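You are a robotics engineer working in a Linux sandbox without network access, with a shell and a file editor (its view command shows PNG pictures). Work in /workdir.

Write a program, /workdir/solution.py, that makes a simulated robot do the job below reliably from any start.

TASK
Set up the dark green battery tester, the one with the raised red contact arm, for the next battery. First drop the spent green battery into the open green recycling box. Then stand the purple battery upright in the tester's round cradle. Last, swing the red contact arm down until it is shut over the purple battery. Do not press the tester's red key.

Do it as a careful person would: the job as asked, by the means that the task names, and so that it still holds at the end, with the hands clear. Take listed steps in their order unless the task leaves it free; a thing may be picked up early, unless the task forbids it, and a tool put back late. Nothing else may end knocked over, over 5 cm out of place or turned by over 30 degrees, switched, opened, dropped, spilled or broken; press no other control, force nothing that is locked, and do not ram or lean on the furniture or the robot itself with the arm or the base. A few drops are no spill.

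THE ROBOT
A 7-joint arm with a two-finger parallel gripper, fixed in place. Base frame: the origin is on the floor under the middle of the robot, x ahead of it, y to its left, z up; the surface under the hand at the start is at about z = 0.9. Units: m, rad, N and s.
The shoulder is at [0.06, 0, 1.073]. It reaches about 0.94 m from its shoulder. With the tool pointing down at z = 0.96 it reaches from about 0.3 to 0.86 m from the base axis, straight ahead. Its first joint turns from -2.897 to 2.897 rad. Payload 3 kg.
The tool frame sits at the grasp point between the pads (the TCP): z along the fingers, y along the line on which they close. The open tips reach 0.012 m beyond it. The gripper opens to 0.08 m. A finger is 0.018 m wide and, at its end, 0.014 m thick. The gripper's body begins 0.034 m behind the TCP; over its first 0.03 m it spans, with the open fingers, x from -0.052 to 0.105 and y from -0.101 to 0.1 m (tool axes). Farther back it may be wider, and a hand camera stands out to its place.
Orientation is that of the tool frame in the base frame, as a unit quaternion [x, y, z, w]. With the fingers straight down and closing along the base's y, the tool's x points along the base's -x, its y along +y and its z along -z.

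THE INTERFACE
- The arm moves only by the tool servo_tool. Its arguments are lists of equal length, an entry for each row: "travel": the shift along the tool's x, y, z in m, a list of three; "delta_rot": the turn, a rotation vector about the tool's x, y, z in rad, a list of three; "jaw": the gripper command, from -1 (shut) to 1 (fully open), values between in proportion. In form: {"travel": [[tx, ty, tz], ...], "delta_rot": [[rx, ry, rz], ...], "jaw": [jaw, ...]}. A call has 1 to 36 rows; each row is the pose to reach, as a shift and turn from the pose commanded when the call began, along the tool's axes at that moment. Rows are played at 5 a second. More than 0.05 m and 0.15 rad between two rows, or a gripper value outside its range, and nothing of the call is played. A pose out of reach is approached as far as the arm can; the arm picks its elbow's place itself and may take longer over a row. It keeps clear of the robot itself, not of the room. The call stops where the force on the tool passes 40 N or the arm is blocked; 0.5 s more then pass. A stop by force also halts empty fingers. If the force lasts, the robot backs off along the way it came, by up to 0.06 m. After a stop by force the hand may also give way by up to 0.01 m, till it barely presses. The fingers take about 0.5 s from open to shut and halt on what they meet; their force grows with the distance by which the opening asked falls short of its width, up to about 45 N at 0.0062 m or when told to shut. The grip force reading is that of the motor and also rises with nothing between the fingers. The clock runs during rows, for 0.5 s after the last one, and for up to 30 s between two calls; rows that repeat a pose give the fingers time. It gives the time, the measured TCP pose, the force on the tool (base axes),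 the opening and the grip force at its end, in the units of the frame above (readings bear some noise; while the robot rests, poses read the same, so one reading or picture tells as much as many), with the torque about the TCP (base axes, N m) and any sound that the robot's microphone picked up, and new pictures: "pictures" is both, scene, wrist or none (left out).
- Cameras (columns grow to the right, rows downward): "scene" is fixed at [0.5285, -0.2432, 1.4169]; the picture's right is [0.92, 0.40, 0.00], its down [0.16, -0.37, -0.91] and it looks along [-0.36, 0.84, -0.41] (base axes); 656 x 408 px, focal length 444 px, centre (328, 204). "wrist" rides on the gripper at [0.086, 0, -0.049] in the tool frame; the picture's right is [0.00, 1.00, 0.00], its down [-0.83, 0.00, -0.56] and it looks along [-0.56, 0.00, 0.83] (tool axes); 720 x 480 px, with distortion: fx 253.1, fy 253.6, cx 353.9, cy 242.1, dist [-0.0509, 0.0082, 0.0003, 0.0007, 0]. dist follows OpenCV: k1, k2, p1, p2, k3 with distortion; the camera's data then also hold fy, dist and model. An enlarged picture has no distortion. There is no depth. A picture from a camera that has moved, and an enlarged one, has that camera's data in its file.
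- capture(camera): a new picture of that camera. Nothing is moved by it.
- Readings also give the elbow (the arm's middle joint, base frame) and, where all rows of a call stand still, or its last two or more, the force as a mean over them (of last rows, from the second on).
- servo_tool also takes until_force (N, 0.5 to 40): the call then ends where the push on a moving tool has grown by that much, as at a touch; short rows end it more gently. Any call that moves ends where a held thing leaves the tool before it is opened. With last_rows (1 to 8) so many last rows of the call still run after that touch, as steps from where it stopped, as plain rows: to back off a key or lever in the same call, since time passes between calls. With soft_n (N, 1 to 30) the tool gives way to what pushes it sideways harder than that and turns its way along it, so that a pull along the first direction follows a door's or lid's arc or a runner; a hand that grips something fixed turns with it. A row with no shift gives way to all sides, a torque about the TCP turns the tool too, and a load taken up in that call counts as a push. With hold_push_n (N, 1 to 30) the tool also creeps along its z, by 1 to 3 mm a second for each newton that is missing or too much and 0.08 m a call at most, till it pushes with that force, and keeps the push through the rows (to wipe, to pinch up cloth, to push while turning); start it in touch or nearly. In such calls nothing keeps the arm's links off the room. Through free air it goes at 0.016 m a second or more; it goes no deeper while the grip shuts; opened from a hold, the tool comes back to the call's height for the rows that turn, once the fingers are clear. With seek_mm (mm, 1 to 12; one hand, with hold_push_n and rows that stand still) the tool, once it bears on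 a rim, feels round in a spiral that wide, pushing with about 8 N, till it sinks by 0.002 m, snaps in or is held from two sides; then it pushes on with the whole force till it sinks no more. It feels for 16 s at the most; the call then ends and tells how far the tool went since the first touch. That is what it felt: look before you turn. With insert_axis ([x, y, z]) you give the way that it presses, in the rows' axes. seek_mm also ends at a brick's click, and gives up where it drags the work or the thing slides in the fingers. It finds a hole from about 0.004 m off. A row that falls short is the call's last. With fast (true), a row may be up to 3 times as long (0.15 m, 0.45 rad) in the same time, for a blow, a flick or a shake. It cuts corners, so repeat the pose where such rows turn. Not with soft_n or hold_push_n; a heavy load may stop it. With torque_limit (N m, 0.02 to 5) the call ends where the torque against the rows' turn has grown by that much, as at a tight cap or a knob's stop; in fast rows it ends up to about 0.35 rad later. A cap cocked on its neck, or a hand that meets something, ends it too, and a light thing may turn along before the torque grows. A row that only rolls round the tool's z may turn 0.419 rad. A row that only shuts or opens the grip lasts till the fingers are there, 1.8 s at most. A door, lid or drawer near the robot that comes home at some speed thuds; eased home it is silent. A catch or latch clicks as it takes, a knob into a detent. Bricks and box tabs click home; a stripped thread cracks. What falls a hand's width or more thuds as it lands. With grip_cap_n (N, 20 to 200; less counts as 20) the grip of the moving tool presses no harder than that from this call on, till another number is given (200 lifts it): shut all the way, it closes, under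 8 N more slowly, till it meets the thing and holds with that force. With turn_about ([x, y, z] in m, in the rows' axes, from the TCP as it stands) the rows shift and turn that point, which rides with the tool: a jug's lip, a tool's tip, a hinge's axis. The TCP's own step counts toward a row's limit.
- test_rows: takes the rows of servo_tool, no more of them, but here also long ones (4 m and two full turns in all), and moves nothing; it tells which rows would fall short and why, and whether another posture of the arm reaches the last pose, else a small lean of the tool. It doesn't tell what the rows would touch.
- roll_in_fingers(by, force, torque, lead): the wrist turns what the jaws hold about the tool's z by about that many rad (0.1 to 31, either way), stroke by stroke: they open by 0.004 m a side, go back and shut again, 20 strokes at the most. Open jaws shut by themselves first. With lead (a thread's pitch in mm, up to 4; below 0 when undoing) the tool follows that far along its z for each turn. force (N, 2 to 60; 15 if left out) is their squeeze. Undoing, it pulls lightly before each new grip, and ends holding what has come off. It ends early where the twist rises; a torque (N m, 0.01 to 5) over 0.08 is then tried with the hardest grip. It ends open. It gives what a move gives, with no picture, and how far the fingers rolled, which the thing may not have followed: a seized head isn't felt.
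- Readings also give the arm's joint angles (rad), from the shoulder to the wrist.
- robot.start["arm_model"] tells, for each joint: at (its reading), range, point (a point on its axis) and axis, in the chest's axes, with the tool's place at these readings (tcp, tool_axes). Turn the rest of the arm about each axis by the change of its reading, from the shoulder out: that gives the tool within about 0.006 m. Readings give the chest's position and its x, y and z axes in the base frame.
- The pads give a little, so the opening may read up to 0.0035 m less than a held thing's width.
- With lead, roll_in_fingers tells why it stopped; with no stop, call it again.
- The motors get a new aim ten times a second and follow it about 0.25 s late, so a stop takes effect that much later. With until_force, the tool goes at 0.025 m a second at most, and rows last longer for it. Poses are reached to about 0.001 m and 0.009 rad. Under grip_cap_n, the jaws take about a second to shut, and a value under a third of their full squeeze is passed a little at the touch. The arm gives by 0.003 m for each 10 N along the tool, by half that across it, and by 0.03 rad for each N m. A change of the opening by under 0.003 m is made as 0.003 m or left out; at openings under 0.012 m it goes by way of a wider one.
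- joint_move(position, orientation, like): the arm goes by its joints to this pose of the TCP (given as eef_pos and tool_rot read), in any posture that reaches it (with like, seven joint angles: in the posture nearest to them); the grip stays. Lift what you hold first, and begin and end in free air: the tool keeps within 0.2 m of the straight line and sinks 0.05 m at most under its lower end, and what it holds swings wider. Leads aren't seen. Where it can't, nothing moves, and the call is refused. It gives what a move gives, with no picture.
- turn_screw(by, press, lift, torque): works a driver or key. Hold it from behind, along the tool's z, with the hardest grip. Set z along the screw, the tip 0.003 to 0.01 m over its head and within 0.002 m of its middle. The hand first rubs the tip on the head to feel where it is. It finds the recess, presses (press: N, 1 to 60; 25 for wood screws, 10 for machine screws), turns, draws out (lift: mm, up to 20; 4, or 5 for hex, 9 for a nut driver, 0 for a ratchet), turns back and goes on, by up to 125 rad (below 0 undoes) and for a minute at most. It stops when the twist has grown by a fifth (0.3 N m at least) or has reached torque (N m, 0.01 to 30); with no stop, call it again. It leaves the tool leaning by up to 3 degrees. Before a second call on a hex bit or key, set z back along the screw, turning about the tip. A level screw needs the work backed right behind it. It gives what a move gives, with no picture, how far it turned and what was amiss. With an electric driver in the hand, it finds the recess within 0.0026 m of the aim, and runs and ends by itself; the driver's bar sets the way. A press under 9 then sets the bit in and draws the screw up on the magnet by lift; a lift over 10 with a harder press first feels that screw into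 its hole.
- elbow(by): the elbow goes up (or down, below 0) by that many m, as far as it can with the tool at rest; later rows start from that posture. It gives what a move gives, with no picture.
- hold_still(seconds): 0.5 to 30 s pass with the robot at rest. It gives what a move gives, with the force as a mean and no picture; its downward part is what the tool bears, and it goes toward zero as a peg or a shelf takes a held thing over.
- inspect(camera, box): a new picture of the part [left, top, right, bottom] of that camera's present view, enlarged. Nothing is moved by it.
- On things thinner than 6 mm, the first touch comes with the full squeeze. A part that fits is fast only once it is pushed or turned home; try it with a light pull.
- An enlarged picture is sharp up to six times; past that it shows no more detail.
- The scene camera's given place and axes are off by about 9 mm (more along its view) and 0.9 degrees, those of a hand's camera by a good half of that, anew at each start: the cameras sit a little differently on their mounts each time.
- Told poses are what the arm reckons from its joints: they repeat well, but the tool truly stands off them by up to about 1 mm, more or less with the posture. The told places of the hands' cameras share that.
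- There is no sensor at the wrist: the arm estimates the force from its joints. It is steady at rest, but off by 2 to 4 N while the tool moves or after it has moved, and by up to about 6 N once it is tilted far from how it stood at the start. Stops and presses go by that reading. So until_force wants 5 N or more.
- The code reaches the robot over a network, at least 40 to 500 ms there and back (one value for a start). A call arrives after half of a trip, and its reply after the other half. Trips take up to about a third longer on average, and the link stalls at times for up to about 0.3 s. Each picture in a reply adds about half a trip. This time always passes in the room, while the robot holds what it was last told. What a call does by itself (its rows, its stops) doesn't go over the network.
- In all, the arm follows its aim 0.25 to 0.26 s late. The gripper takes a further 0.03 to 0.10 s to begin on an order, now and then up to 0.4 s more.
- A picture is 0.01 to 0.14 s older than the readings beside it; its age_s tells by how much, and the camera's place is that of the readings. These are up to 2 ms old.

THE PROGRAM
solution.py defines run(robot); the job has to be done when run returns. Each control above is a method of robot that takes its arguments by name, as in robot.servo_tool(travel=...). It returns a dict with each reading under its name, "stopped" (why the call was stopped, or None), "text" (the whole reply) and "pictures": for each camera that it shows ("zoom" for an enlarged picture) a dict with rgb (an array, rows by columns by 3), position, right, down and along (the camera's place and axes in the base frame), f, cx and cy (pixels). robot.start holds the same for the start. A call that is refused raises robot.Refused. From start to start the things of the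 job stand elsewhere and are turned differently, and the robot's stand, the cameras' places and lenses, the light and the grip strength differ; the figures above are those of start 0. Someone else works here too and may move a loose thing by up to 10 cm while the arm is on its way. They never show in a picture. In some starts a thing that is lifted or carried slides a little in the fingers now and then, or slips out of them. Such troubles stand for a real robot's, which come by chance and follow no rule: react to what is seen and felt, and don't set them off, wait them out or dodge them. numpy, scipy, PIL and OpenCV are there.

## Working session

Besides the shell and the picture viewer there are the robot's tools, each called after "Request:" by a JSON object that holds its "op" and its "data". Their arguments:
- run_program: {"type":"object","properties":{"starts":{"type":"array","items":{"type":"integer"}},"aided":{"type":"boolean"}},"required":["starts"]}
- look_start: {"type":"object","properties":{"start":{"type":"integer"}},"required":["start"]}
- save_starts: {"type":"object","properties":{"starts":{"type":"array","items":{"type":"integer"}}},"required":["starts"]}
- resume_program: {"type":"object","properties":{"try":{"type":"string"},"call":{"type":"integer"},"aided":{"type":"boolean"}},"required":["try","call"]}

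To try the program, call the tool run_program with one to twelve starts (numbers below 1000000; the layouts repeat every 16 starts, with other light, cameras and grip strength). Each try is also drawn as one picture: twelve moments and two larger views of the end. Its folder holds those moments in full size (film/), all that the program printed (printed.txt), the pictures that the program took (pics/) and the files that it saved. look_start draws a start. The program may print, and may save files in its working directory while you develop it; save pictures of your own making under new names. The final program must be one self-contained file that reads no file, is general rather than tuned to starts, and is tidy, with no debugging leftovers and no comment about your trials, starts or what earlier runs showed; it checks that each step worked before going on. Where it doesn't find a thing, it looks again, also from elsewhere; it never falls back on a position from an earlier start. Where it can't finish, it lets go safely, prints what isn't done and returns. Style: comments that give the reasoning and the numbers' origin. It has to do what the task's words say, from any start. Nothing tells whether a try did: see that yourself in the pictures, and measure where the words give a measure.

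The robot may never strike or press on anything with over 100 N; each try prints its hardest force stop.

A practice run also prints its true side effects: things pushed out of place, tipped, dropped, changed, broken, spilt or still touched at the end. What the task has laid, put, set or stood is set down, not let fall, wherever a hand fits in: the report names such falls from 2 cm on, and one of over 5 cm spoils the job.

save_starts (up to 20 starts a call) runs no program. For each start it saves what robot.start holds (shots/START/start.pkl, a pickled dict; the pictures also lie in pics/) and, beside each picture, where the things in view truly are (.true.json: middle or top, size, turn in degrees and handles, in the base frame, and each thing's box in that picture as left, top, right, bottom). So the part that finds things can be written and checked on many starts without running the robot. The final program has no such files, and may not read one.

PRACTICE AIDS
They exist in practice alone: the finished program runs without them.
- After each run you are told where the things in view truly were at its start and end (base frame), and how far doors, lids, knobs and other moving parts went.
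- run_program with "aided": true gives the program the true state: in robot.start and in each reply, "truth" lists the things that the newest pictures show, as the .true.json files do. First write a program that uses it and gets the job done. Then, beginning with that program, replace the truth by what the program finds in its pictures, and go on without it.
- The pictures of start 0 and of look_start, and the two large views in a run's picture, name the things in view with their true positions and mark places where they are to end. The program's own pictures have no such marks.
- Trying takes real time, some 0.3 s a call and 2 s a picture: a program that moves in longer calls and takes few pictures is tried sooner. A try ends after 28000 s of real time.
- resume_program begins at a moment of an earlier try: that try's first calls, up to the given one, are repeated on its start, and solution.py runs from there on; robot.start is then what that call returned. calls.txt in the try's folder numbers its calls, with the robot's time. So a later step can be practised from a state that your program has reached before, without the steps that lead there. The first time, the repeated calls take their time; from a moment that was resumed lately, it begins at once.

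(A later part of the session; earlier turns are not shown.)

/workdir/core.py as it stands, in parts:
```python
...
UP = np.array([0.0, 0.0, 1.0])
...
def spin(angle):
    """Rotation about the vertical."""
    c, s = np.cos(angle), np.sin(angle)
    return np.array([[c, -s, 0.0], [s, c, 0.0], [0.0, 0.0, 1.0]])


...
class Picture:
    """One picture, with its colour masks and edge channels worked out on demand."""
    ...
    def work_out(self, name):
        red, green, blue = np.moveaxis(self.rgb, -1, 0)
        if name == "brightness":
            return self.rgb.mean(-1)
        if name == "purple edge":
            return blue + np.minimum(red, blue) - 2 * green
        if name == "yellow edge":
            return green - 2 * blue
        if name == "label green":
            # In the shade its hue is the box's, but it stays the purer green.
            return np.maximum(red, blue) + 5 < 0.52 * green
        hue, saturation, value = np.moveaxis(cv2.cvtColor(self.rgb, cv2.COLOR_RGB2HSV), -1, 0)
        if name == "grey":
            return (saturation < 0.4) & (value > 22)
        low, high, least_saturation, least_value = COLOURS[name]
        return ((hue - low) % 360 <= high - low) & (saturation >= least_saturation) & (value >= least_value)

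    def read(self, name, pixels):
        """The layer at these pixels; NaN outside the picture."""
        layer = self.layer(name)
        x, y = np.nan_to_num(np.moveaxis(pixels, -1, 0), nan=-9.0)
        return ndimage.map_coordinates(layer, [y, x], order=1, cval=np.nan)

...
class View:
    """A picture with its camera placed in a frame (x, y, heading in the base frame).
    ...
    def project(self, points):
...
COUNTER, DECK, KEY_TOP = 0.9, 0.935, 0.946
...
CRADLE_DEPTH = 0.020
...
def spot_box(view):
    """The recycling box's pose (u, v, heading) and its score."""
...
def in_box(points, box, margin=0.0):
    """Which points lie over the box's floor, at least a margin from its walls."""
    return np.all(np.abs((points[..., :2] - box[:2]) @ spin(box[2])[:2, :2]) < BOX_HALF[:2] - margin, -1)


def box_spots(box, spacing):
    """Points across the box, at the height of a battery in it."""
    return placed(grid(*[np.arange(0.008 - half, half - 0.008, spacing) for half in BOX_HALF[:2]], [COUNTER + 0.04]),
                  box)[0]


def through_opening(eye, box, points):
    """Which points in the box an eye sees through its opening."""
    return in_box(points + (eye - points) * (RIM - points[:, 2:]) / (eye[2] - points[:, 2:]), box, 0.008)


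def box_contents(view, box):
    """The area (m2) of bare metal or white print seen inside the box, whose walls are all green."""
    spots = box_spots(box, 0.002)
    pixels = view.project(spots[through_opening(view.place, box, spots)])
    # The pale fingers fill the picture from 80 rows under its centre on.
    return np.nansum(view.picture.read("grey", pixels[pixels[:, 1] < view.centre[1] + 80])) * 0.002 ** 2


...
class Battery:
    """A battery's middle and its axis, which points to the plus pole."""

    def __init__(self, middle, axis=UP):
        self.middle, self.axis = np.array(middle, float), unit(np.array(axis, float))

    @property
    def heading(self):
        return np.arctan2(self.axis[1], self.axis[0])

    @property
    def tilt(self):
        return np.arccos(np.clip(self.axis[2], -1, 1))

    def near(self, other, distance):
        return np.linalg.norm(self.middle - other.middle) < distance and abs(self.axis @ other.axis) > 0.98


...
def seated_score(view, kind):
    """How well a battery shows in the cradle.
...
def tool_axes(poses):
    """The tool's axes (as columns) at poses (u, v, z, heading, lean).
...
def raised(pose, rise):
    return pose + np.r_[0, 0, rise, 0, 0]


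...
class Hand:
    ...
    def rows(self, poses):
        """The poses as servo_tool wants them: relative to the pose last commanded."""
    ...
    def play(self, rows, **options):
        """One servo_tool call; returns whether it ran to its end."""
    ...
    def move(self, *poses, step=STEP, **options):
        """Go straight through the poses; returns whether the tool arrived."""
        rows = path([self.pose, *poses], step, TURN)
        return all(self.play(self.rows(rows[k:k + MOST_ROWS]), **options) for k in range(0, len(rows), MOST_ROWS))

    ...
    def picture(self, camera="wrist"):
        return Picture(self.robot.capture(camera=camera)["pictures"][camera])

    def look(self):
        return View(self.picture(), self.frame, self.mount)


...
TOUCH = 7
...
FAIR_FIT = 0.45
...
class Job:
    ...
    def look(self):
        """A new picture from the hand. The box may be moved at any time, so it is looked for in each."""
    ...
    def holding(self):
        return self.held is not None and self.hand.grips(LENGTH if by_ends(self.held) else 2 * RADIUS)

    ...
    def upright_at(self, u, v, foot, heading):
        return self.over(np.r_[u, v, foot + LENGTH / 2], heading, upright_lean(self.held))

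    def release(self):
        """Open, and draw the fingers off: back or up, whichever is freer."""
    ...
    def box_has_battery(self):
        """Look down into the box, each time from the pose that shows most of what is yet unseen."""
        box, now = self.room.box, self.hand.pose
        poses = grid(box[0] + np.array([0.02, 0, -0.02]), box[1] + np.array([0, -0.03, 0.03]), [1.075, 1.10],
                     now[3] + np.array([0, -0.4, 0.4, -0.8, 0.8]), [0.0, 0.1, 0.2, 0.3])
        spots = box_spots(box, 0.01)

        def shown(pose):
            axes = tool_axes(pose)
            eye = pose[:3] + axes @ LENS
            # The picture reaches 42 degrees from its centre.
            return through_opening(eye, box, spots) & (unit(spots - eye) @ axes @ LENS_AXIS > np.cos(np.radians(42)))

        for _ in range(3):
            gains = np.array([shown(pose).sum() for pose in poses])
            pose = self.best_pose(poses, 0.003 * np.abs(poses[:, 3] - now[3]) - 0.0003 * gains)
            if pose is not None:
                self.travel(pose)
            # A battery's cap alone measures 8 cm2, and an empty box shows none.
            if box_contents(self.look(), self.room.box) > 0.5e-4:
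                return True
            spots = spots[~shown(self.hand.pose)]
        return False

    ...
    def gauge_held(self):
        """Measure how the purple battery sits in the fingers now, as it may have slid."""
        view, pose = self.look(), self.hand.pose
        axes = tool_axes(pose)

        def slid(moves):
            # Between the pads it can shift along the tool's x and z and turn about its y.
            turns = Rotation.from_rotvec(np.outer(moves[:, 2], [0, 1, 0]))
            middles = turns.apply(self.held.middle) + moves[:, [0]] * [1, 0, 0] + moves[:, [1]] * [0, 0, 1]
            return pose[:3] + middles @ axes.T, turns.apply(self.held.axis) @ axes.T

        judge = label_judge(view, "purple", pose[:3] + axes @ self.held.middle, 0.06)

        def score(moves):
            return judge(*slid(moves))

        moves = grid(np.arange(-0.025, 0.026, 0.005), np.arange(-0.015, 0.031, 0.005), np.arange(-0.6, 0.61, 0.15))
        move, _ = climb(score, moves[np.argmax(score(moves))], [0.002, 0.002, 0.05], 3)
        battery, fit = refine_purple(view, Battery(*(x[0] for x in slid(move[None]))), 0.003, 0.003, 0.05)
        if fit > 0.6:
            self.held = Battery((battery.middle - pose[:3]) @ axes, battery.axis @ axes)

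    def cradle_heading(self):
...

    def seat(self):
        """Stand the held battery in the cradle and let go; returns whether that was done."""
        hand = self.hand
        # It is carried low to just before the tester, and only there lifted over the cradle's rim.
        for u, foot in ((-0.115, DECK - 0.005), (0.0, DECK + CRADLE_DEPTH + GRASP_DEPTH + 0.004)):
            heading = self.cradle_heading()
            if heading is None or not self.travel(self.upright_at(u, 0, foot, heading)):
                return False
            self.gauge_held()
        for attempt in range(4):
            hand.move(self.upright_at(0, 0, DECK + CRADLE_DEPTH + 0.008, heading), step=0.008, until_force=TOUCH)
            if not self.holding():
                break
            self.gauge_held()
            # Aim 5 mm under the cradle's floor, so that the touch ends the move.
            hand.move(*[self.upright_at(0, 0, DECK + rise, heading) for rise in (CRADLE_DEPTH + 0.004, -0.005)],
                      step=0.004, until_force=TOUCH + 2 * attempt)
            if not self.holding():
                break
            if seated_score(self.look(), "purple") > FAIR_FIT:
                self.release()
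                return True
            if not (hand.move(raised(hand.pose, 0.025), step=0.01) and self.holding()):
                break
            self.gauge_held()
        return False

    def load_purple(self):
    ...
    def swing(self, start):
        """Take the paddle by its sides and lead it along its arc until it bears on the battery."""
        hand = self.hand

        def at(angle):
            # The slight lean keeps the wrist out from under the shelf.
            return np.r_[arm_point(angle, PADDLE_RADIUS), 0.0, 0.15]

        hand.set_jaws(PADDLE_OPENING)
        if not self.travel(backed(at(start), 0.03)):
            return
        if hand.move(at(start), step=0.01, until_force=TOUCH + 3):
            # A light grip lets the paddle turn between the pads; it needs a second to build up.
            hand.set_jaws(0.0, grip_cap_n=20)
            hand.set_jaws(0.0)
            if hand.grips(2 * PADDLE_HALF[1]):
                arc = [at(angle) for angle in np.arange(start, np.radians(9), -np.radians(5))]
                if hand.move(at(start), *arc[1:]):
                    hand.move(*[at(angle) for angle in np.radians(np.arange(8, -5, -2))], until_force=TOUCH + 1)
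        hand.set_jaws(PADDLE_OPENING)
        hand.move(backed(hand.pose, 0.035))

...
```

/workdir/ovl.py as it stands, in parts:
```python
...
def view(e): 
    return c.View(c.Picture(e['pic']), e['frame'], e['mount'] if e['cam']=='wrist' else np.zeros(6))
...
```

View /workdir/v/a.png

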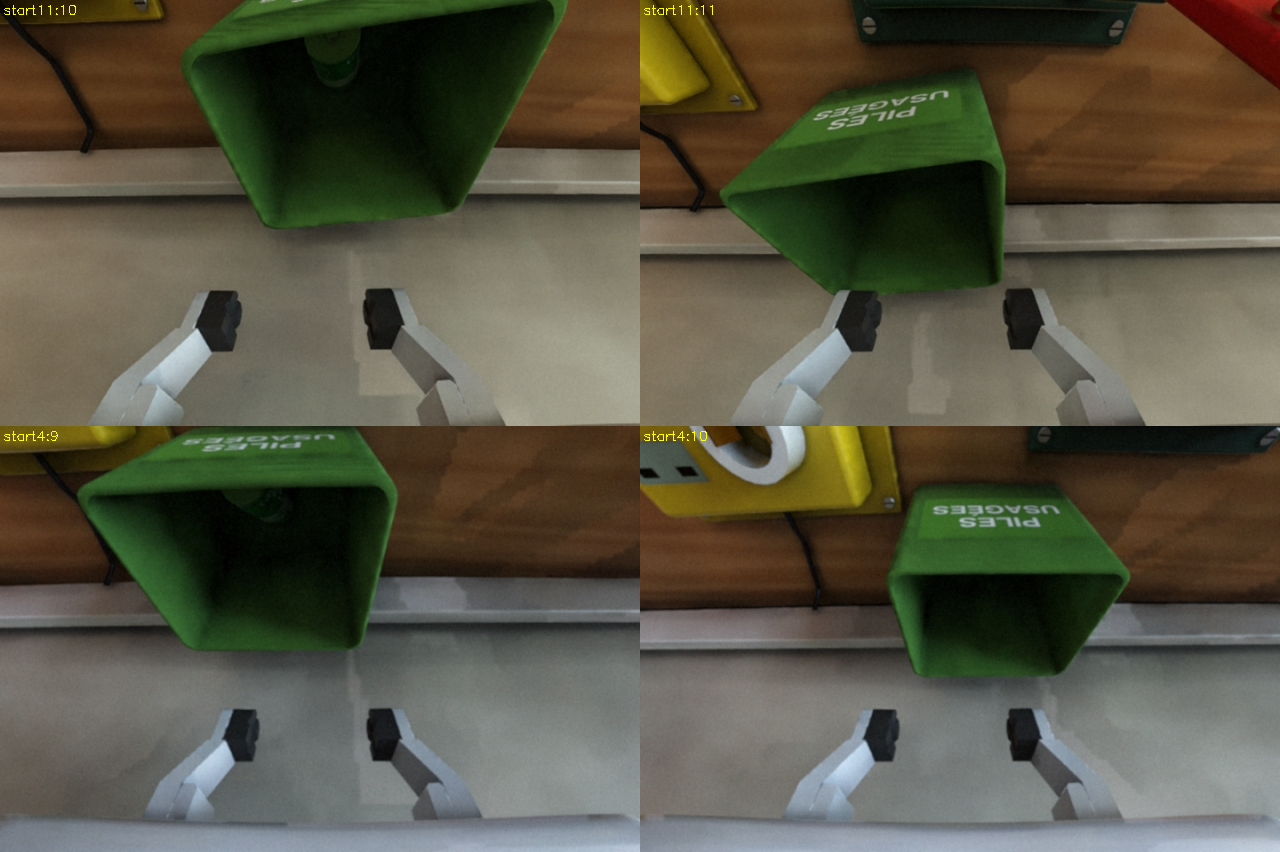

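```bash
cd /workdir && cat > t_box.py <<'E'
import sys,glob,pickle,re
from core import *
S=[]
for run in sorted(glob.glob('runs/01[0-9]_start*')):
    try: P=pickle.load(open(run+'/log.pkl','rb'))
    except Exception: continue
    for k,p in enumerate(P):
        if p.get('cam')!='wrist' or p.get('box') is None or not p['truth'] or p['pose'][0]<.05 or p['pose'][2]<1.03: continue
        v=View(Picture(p['pic']),p['frame'],p['mount']); b,sc=spot_box(v); box=b if sc>.6 else p['box']
        sp=box_spots(box,.002); ok=through_opening(v.place,box,sp)
        if ok.sum()<100: continue
        f=p['frame']; tb=lambda x: spin(-f[2])@(np.array(x)-[f[0],f[1],0])
        bats=[tb(t['centre']) for t in p['truth'] if t['name']=='battery']
        inb=[b for b in bats if in_box(b,box) and b[2]<.96]
        vis=min(np.linalg.norm(v.project(sp[ok])-v.project(inb[0]),axis=1).min(),99) if inb else -1
        S.append(dict(run=run[5:],k=k,pic=p['pic'],frame=p['frame'],mount=p['mount'],box=box,vis=vis,held=p['held'] is not None))
pickle.dump(S,open('boxset.pkl','wb')); print(len(S))
E
python3 t_box.py; cat > t_box2.py <<'E'
import pickle
from core import *
S=pickle.load(open('boxset.pkl','rb')); ims=[]
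for s in S:
    if s['held']: continue
    v=View(Picture(s['pic']),s['frame'],s['mount']); box=s['box']
    sp=box_spots(box,.002); px=v.project(sp[through_opening(v.place,box,sp)]); px=px[(px[:,1]<v.centre[1]+80)]
    rgb=s['pic']['rgb'].astype(np.float32); g=np.log(rgb.mean(-1)+6)
    e=ndimage.gaussian_gradient_magnitude(g,1.5); v.picture.layers['e']=e
    r=v.picture.read('e',px); r=r[~np.isnan(r)]
    print(s['run'].ljust(13),s['k'],'vis %3d'%s['vis'],'n',len(r),'grey %.1f'%(box_contents(v,box)*1e4),'med %.3f'%np.median(r),'area>',[round((r>t).sum()*.04,1) for t in (.03,.04,.05,.07)])
E
python3 t_box2.py
```

```text
85
010_start0    10 vis   1 n 2672 grey 11.4 med 0.017 area> [np.float64(20.9), np.float64(10.8), np.float64(7.0), np.float64(4.8)]
010_start1    8 vis   0 n 1607 grey 10.4 med 0.018 area> [np.float64(15.0), np.float64(8.8), np.float64(6.2), np.float64(3.9)]
010_start2    8 vis   0 n 2673 grey 10.8 med 0.028 area> [np.float64(49.3), np.float64(30.8), np.float64(17.6), np.float64(7.6)]
010_start3    8 vis   2 n 1680 grey 6.2 med 0.019 area> [np.float64(17.2), np.float64(10.5), np.float64(7.1), np.float64(3.8)]
010_start3    9 vis   2 n 1680 grey 6.2 med 0.019 area> [np.float64(15.7), np.float64(9.7), np.float64(6.2), np.float64(3.7)]
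010_start3    10 vis   0 n 2079 grey 11.1 med 0.021 area> [np.float64(26.9), np.float64(15.8), np.float64(9.6), np.float64(6.7)]
010_start4    8 vis   1 n 1610 grey 9.2 med 0.036 area> [np.float64(40.4), np.float64(28.4), np.float64(17.9), np.float64(7.4)]
010_start6    8 vis   1 n 2679 grey 11.1 med 0.022 area> [np.float64(35.0), np.float64(21.5), np.float64(13.3), np.float64(6.9)]
013_start0    10 vis   1 n 2406 grey 2.7 med 0.019 area> [np.float64(26.7), np.float64(18.5), np.float64(14.4), np.float64(10.4)]
013_start12   8 vis   2 n 2538 grey 2.7 med 0.030 area> [np.float64(51.5), np.float64(34.1), np.float64(22.5), np.float64(12.2)]
013_start13   8 vis   1 n 2538 grey 2.5 med 0.025 area> [np.float64(38.0), np.float64(22.9), np.float64(15.1), np.float64(9.8)]
013_start4    8 vis  16 n 1767 grey 0.2 med 0.036 area> [np.float64(45.8), np.float64(31.2), np.float64(19.7), np.float64(7.2)]
013_start4    9 vis  16 n 1767 grey 0.3 med 0.037 area> [np.float64(46.2), np.float64(31.4), np.float64(20.0), np.float64(6.8)]
013_start4    14 vis  19 n 464 grey 0.0 med 0.042 area> [np.float64(13.0), np.float64(9.8), np.float64(6.6), np.float64(1.6)]
013_start7    9 vis   1 n 2673 grey 1.4 med 0.041 area> [np.float64(73.6), np.float64(54.4), np.float64(37.6), np.float64(17.4)]
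013_start8    9 vis  13 n 1881 grey 1.3 med 0.024 area> [np.float64(26.0), np.float64(14.1), np.float64(8.9), np.float64(5.4)]
013_start8    10 vis   0 n 2052 grey 1.7 med 0.025 area> [np.float64(32.9), np.float64(19.2), np.float64(11.8), np.float64(6.6)]
013_start9    10 vis   1 n 2303 grey 1.9 med 0.021 area> [np.float64(27.2), np.float64(15.1), np.float64(10.5), np.float64(7.5)]
016_start122  9 vis   2 n 2230 grey 2.2 med 0.026 area> [np.float64(36.6), np.float64(24.1), np.float64(18.7), np.float64(12.7)]
016_start154  17 vis  -1 n 462 grey 0.0 med 0.037 area> [np.float64(12.0), np.float64(8.0), np.float64(4.4), np.float64(1.2)]
016_start154  26 vis  -1 n 473 grey 0.0 med 0.033 area> [np.float64(10.6), np.float64(6.0), np.float64(3.1), np.float64(0.4)]
016_start154  35 vis  -1 n 473 grey 0.0 med 0.032 area> [np.float64(10.5), np.float64(5.8), np.float64(2.6), np.float64(0.4)]
016_start154  38 vis  -1 n 1881 grey 0.0 med 0.025 area> [np.float64(26.2), np.float64(12.4), np.float64(5.2), np.float64(0.4)]
016_start298  11 vis   3 n 2052 grey 1.6 med 0.026 area> [np.float64(32.8), np.float64(18.4), np.float64(11.0), np.float64(6.6)]
016_start42   11 vis  24 n 1767 grey 1.1 med 0.022 area> [np.float64(21.3), np.float64(11.7), np.float64(7.7), np.float64(4.6)]
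016_start9    11 vis   2 n 2256 grey 0.5 med 0.021 area> [np.float64(24.6), np.float64(12.2), np.float64(7.4), np.float64(4.0)]
016_start9    12 vis   0 n 2303 grey 0.3 med 0.020 area> [np.float64(22.7), np.float64(11.6), np.float64(6.7), np.float64(3.7)]
016_start9    13 vis   1 n 2303 grey 0.6 med 0.022 area> [np.float64(27.4), np.float64(15.4), np.float64(9.6), np.float64(6.0)]
018_start11   14 vis   1 n 1824 grey 3.2 med 0.037 area> [np.float64(44.9), np.float64(32.2), np.float64(22.2), np.float64(10.0)]
018_start14   18 vis   0 n 1881 grey 3.5 med 0.036 area> [np.float64(46.7), np.float64(32.9), np.float64(22.2), np.float64(12.3)]
018_start154  13 vis   0 n 1881 grey 1.7 med 0.033 area> [np.float64(43.4), np.float64(28.0), np.float64(19.6), np.float64(11.2)]
019_start11   10 vis   4 n 1995 grey 0.0 med 0.031 area> [np.float64(41.0), np.float64(24.4), np.float64(14.1), np.float64(5.1)]
019_start11   11 vis  58 n 684 grey 0.0 med 0.028 area> [np.float64(12.5), np.float64(7.2), np.float64(2.8), np.float64(0.5)]
019_start11   12 vis  58 n 684 grey 0.0 med 0.029 area> [np.float64(12.9), np.float64(7.5), np.float64(3.0), np.float64(0.5)]
019_start11   13 vis  56 n 741 grey 0.0 med 0.027 area> [np.float64(12.4), np.float64(6.1), np.float64(3.2), np.float64(0.4)]
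019_start14   10 vis   1 n 2394 grey 12.1 med 0.033 area> [np.float64(52.4), np.float64(37.2), np.float64(26.4), np.float64(15.4)]
019_start15   11 vis   1 n 1881 grey 11.6 med 0.033 area> [np.float64(42.9), np.float64(28.4), np.float64(18.8), np.float64(9.0)]
019_start154  9 vis  23 n 1881 grey 0.0 med 0.026 area> [np.float64(28.5), np.float64(15.4), np.float64(9.0), np.float64(3.0)]
019_start154  10 vis  43 n 1026 grey 0.0 med 0.032 area> [np.float64(22.2), np.float64(12.8), np.float64(6.2), np.float64(1.1)]
019_start154  11 vis  43 n 1026 grey 0.0 med 0.031 area> [np.float64(21.2), np.float64(12.5), np.float64(5.5), np.float64(1.2)]
019_start154  12 vis  43 n 1026 grey 0.0 med 0.029 area> [np.float64(19.9), np.float64(11.8), np.float64(5.6), np.float64(1.3)]
019_start154  17 vis  33 n 528 grey 0.0 med 0.032 area> [np.float64(11.6), np.float64(6.5), np.float64(3.4), np.float64(0.4)]
019_start4    9 vis  12 n 1824 grey 0.1 med 0.038 area> [np.float64(47.1), np.float64(33.4), np.float64(20.4), np.float64(7.8)]
019_start4    10 vis  48 n 741 grey 0.0 med 0.038 area> [np.float64(20.2), np.float64(13.6), np.float64(8.8), np.float64(1.6)]
019_start4    11 vis  48 n 741 grey 0.0 med 0.036 area> [np.float64(19.0), np.float64(12.6), np.float64(7.9), np.float64(2.1)]
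019_start4    12 vis  48 n 741 grey 0.0 med 0.037 area> [np.float64(19.4), np.float64(13.0), np.float64(8.1), np.float64(1.5)]
019_start4    17 vis  25 n 493 grey 0.0 med 0.047 area> [np.float64(15.0), np.float64(12.2), np.float64(8.9), np.float64(3.6)]
019_start7    14 vis   1 n 2628 grey 1.4 med 0.040 area> [np.float64(72.1), np.float64(52.9), np.float64(36.5), np.float64(16.3)]
```

```bash
cd /workdir && cat > t_box3.py <<'E'
import pickle
from core import *
S=pickle.load(open('boxset.pkl','rb')); ims=[]
want=[('019_start11',10),('019_start4',9),('019_start154',9),('016_start154',38),('013_start4',8),('016_start9',12)]
for s in S:
    if (s['run'],s['k']) not in want: continue
    v=View(Picture(s['pic']),s['frame'],s['mount']); box=s['box']
    sp=box_spots(box,.002); px=v.project(sp[through_opening(v.place,box,sp)]); c=np.nanmean(px,0).astype(int)
    x0,y0=max(c[0]-105,0),max(c[1]-80,0); sl=np.s_[y0:y0+160,x0:x0+210]
    rgb=cv2.GaussianBlur(s['pic']['rgb'].astype(np.float32),(0,0),1.5)[sl]
    r,g,b=np.moveaxis(rgb,-1,0)
    row=[np.clip(rgb[...,::-1]*5,0,255)]+[np.repeat(np.clip(x,0,255)[...,None],3,2) for x in ((r+1)/(g+1)*300,(b+1)/(g+1)*300)]
    ims.append(np.hstack(row))
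cv2.imwrite('v/a.png',np.vstack([np.hstack(ims[k:k+2]) for k in (0,2,4)]).astype(np.uint8))
E
python3 t_box3.py
```

```text
(no output)
```

View /workdir/v/a.png

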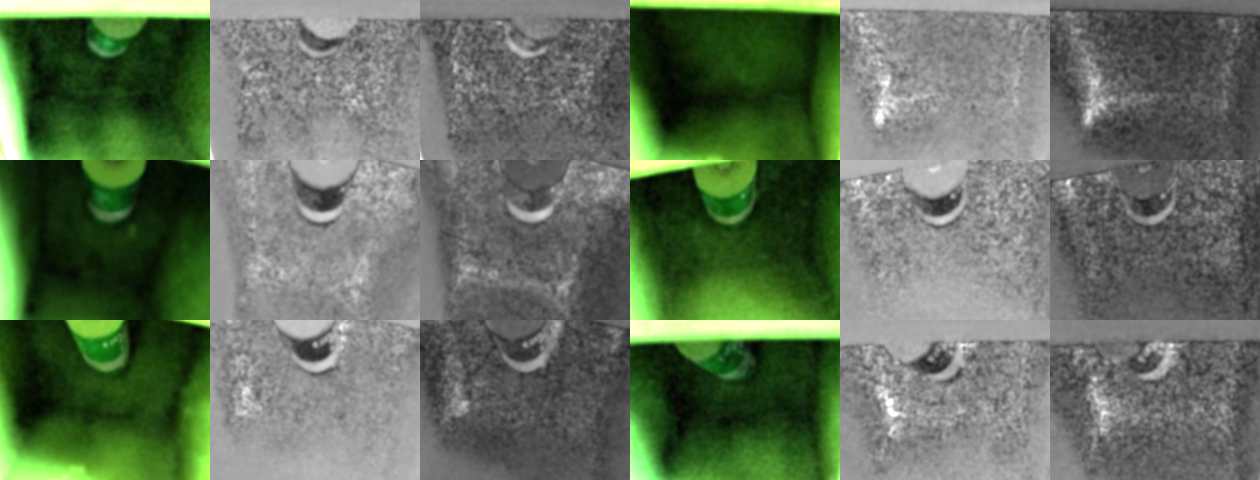

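```bash
cd /workdir && cat > t_box2.py <<'E'
import pickle
from core import *
S=pickle.load(open('boxset.pkl','rb')); ims=[]
for s in S:
    if s['held']: continue
    v=View(Picture(s['pic']),s['frame'],s['mount']); box=s['box']
    sp=box_spots(box,.002); px=v.project(sp[through_opening(v.place,box,sp)]); px=px[(px[:,1]<v.centre[1]+80)]
    rgb=cv2.GaussianBlur(v.picture.rgb,(0,0),1.5); v.picture.layers['r']=rgb[...,0]; v.picture.layers['g']=rgb[...,1]
    r=v.picture.read('r',px); g=v.picture.read('g',px); m=np.nanmedian(r/(g+1e-3))
    print(s['run'].ljust(13),'%2d'%s['k'],'vis %3d'%s['vis'],'grey %4.1f'%(box_contents(v,box)*1e4),'med %.2f'%m,'area>',*['%4.1f'%(((r+c<t*m*g)).sum()*.04) for t,c in ((.8,1),(.8,1.5),(.75,1),(.7,.5),(.9,2.5))])
E
python3 t_box2.py
```

```text
010_start0    10 vis   1 grey 11.4 med 0.48 area>  0.0  0.0  0.0  0.0  0.0
010_start1     8 vis   0 grey 10.4 med 0.49 area>  0.0  0.0  0.0  0.0  0.0
010_start2     8 vis   0 grey 10.8 med 0.55 area>  0.9  0.0  0.2  0.5  0.0
010_start3     8 vis   2 grey  6.2 med 0.49 area>  0.1  0.0  0.0  0.1  0.0
010_start3     9 vis   2 grey  6.2 med 0.49 area>  0.0  0.0  0.0  0.0  0.0
010_start3    10 vis   0 grey 11.1 med 0.54 area>  0.2  0.0  0.0  0.2  0.0
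010_start4     8 vis   1 grey  9.2 med 0.49 area>  0.0  0.0  0.0  0.0  0.0
010_start6     8 vis   1 grey 11.1 med 0.49 area>  0.0  0.0  0.0  0.0  0.0
013_start0    10 vis   1 grey  2.7 med 0.47 area>  5.4  4.2  4.4  4.9  3.8
013_start12    8 vis   2 grey  2.7 med 0.52 area>  7.0  5.5  5.8  6.6  4.9
013_start13    8 vis   1 grey  2.5 med 0.47 area>  3.2  2.0  2.6  3.6  1.6
013_start4     8 vis  16 grey  0.2 med 0.40 area>  1.0  0.5  0.5  0.7  0.4
013_start4     9 vis  16 grey  0.3 med 0.40 area>  0.8  0.5  0.4  0.5  0.4
013_start4    14 vis  19 grey  0.0 med 0.40 area>  0.0  0.0  0.0  0.0  0.0
013_start7     9 vis   1 grey  1.4 med 0.52 area>  4.5  3.6  4.0  4.6  2.6
013_start8     9 vis  13 grey  1.3 med 0.45 area>  2.2  1.8  1.9  2.3  1.6
013_start8    10 vis   0 grey  1.7 med 0.47 area>  3.3  2.1  2.5  3.1  1.7
013_start9    10 vis   1 grey  1.9 med 0.42 area>  3.0  1.8  2.4  3.3  0.6
016_start122   9 vis   2 grey  2.2 med 0.51 area>  5.6  4.2  4.3  4.9  4.0
016_start154  17 vis  -1 grey  0.0 med 0.47 area>  0.0  0.0  0.0  0.0  0.0
016_start154  26 vis  -1 grey  0.0 med 0.46 area>  0.0  0.0  0.0  0.0  0.0
016_start154  35 vis  -1 grey  0.0 med 0.45 area>  0.0  0.0  0.0  0.0  0.0
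016_start154  38 vis  -1 grey  0.0 med 0.44 area>  0.0  0.0  0.0  0.0  0.0
016_start298  11 vis   3 grey  1.6 med 0.41 area>  2.3  1.7  1.9  2.2  1.3
016_start42   11 vis  24 grey  1.1 med 0.53 area>  2.0  1.9  1.9  2.0  1.9
016_start9    11 vis   2 grey  0.5 med 0.42 area>  2.8  2.1  2.3  2.5  1.8
016_start9    12 vis   0 grey  0.3 med 0.42 area>  2.8  2.2  2.4  2.7  1.7
016_start9    13 vis   1 grey  0.6 med 0.43 area>  3.4  2.5  2.7  3.0  2.1
018_start11   14 vis   1 grey  3.2 med 0.48 area>  6.3  5.8  6.1  6.2  5.6
018_start14   18 vis   0 grey  3.5 med 0.43 area>  4.2  3.0  3.8  4.4  2.2
018_start154  13 vis   0 grey  1.7 med 0.46 area>  5.6  5.2  5.5  5.7  4.7
019_start11   10 vis   4 grey  0.0 med 0.46 area>  2.4  2.1  2.1  2.2  2.2
019_start11   11 vis  58 grey  0.0 med 0.48 area>  0.0  0.0  0.0  0.0  0.0
019_start11   12 vis  58 grey  0.0 med 0.50 area>  0.0  0.0  0.0  0.0  0.0
019_start11   13 vis  56 grey  0.0 med 0.50 area>  0.0  0.0  0.0  0.0  0.0
019_start14   10 vis   1 grey 12.1 med 0.44 area>  0.0  0.0  0.0  0.2  0.0
019_start15   11 vis   1 grey 11.6 med 0.43 area>  0.0  0.0  0.0  0.1  0.0
019_start154   9 vis  23 grey  0.0 med 0.46 area>  1.1  0.9  0.9  0.9  0.8
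019_start154  10 vis  43 grey  0.0 med 0.44 area>  0.0  0.0  0.0  0.0  0.0
019_start154  11 vis  43 grey  0.0 med 0.44 area>  0.0  0.0  0.0  0.0  0.0
019_start154  12 vis  43 grey  0.0 med 0.45 area>  0.0  0.0  0.0  0.0  0.0
019_start154  17 vis  33 grey  0.0 med 0.44 area>  0.0  0.0  0.0  0.0  0.0
019_start4     9 vis  12 grey  0.1 med 0.41 area>  2.3  2.0  2.2  2.4  1.5
019_start4    10 vis  48 grey  0.0 med 0.42 area>  0.0  0.0  0.0  0.0  0.0
019_start4    11 vis  48 grey  0.0 med 0.42 area>  0.0  0.0  0.0  0.0  0.0
019_start4    12 vis  48 grey  0.0 med 0.43 area>  0.0  0.0  0.0  0.0  0.0
019_start4    17 vis  25 grey  0.0 med 0.40 area>  0.0  0.0  0.0  0.0  0.0
019_start7    14 vis   1 grey  1.4 med 0.52 area>  6.6  5.9  6.2  6.6  5.1
```

```bash
cd /workdir && python3 - <<'E'
def sub(p,a,b):
    s=open(p).read(); assert s.count(a)==1,(p,a,s.count(a)); open(p,'w').write(s.replace(a,b))
sub('src/10_camera.py','''        if name == "label green":''','''        if name == "redness":
            # Red over green, smoothed against the grain that rules in deep shade.
            return (cv2.GaussianBlur(red, (0, 0), 1.5) + 0.5) / (cv2.GaussianBlur(green, (0, 0), 1.5) + 0.01)
        if name == "label green":''')
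sub('src/30_things.py','''    """The area (m2) of bare metal or white print seen inside the box, whose walls are all green."""
    spots = box_spots(box, 0.002)
    pixels = view.project(spots[through_opening(view.place, box, spots)])
    # The pale fingers fill the picture from 80 rows under its centre on.
    return np.nansum(view.picture.read("grey", pixels[pixels[:, 1] < view.centre[1] + 80])) * 0.002 ** 2
''','''    """The area (m2) seen inside the box that is not of the box's own green."""
    spots = box_spots(box, 0.002)
    pixels = view.project(spots[through_opening(view.place, box, spots)])
    # The pale fingers fill the picture from 80 rows under its centre on.
    grey, redness = (view.picture.read(name, pixels[pixels[:, 1] < view.centre[1] + 80])
                     for name in ("grey", "redness"))
    seen = np.isfinite(grey)
    if not seen.any():
        return 0.0
    # The cap shows grey unless it mirrors a wall; the label has about half the walls' redness.
    return np.sum((grey[seen] > 0.5) | (redness[seen] < 0.7 * np.median(redness[seen]))) * 0.002 ** 2
''')
sub('src/60_job.py','''                     now[3] + np.array([0, -0.4, 0.4, -0.8, 0.8]), [0.0, 0.1, 0.2, 0.3])''','''                     now[3] + np.arange(-1.6, 1.7, 0.4), [0.0, 0.1, 0.2, 0.3])''')
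sub('src/60_job.py','''            # A battery's cap alone measures 8 cm2, and an empty box shows none.
            if box_contents(self.look(), self.room.box) > 0.5e-4:''','''            # A battery shows 0.5 to 12 cm2, by how it lies, and an empty box none.
            if box_contents(self.look(), self.room.box) > 0.35e-4:''')
sub('src/60_job.py','''            self.held = Battery((battery.middle - pose[:3]) @ axes, battery.axis @ axes)
''','''            # Across the pads it is centred, which they know better than the camera.
            self.held = Battery((battery.middle - pose[:3]) @ axes * [1, 0, 1], battery.axis @ axes * [1, 0, 1])
''')
sub('src/60_job.py','''        for attempt in range(4):
            hand.move(self.upright_at(0, 0, DECK + CRADLE_DEPTH + 0.008, heading), step=0.008, until_force=TOUCH)
            if not self.holding():
                break
            self.gauge_held()
            # Aim 5 mm under the cradle's floor, so that the touch ends the move.
            hand.move(*[self.upright_at(0, 0, DECK + rise, heading) for rise in (CRADLE_DEPTH + 0.004, -0.005)],
                      step=0.004, until_force=TOUCH + 2 * attempt)
            if not self.holding():
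                break
            if seated_score(self.look(), "purple") > FAIR_FIT:
                self.release()
                return True
            if not (hand.move(raised(hand.pose, 0.025), step=0.01) and self.holding()):
                break
            self.gauge_held()
        return False
''','''        for _ in range(3):
            if self.lower_into_cradle(heading):
                self.release()
                return True
            if not (self.holding() and hand.move(raised(hand.pose, 0.025), step=0.01) and self.holding()):
                break
            self.gauge_held()
        return False
''')
sub('src/60_job.py','''    def seat(self):''','''    def lower_into_cradle(self, heading):
        """Returns whether the battery, still held, is seen to stand on the cradle's floor."""
        hand = self.hand
        hand.move(self.upright_at(0, 0, DECK + CRADLE_DEPTH + 0.008, heading), step=0.008, until_force=TOUCH)
        if not self.holding():
            return False
        self.gauge_held()
        # Aim 5 mm under the cradle's floor, so that the touch ends the move.
        hand.move(*[self.upright_at(0, 0, DECK + rise, heading) for rise in (CRADLE_DEPTH + 0.004, -0.005)],
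                  step=0.004, until_force=TOUCH)
        if self.holding() and seated_score(self.look(), "purple") > FAIR_FIT:
            return True
        # The cradle's play is hardly more than the aim's error of 1 mm, so it may bear on the rim.
        if self.holding():
            hand.feel_for_hole()
        return self.holding() and seated_score(self.look(), "purple") > FAIR_FIT

    def seat(self):''')
sub('src/40_hand.py','''    @property
    def swivelled(self):''','''    def feel_for_hole(self):
        """Press the load lightly down and lead it round, by up to 4 mm, until it sinks."""
        pose = self.pose
        self.play(self.rows(pose[None]), hold_push_n=8, seek_mm=4, insert_axis=(-UP @ tool_axes(pose)).tolist())

    @property
    def swivelled(self):''')
sub('src/60_job.py','''                if hand.move(at(start), *arc[1:]):
                    hand.move(*[at(angle) for angle in np.radians(np.arange(8, -5, -2))], until_force=TOUCH + 1)
''','''                if hand.move(at(start), *arc[1:]):
                    # Aiming 3 mm past the battery presses it home with some 10 N, as the arm gives.
                    hand.move(*[at(angle) for angle in np.radians([7, 5, 3, 1, -1])], until_force=25)
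''')
E
./build.sh dev; cat > t_box2.py <<'E'
import pickle
from core import *
S=pickle.load(open('boxset.pkl','rb'))
print([(int(s['vis']),round(float(box_contents(View(Picture(s['pic']),s['frame'],s['mount']),s['box']))*1e4,1)) for s in S if not s['held']])
E
python3 t_box2.py
```

```text
[(1, 11.4), (0, 10.5), (0, 12.4), (2, 6.6), (2, 6.4), (0, 11.8), (1, 9.7), (1, 11.4), (1, 8.8), (2, 10.6), (1, 6.8), (16, 1.9), (16, 1.5), (19, 0.0), (1, 6.8), (13, 3.9), (0, 5.9), (1, 5.8), (2, 8.5), (-1, 0.0), (-1, 0.0), (-1, 0.0), (-1, 0.1), (3, 4.7), (24, 3.2), (2, 4.2), (0, 4.3), (1, 4.8), (1, 9.9), (0, 10.0), (0, 7.8), (4, 3.0), (58, 0.0), (58, 0.0), (56, 0.0), (1, 13.4), (1, 12.9), (23, 1.4), (43, 0.2), (43, 0.0), (43, 0.0), (33, 0.0), (12, 3.2), (48, 0.1), (48, 0.2), (48, 0.2), (25, 0.0), (1, 8.7)]
```

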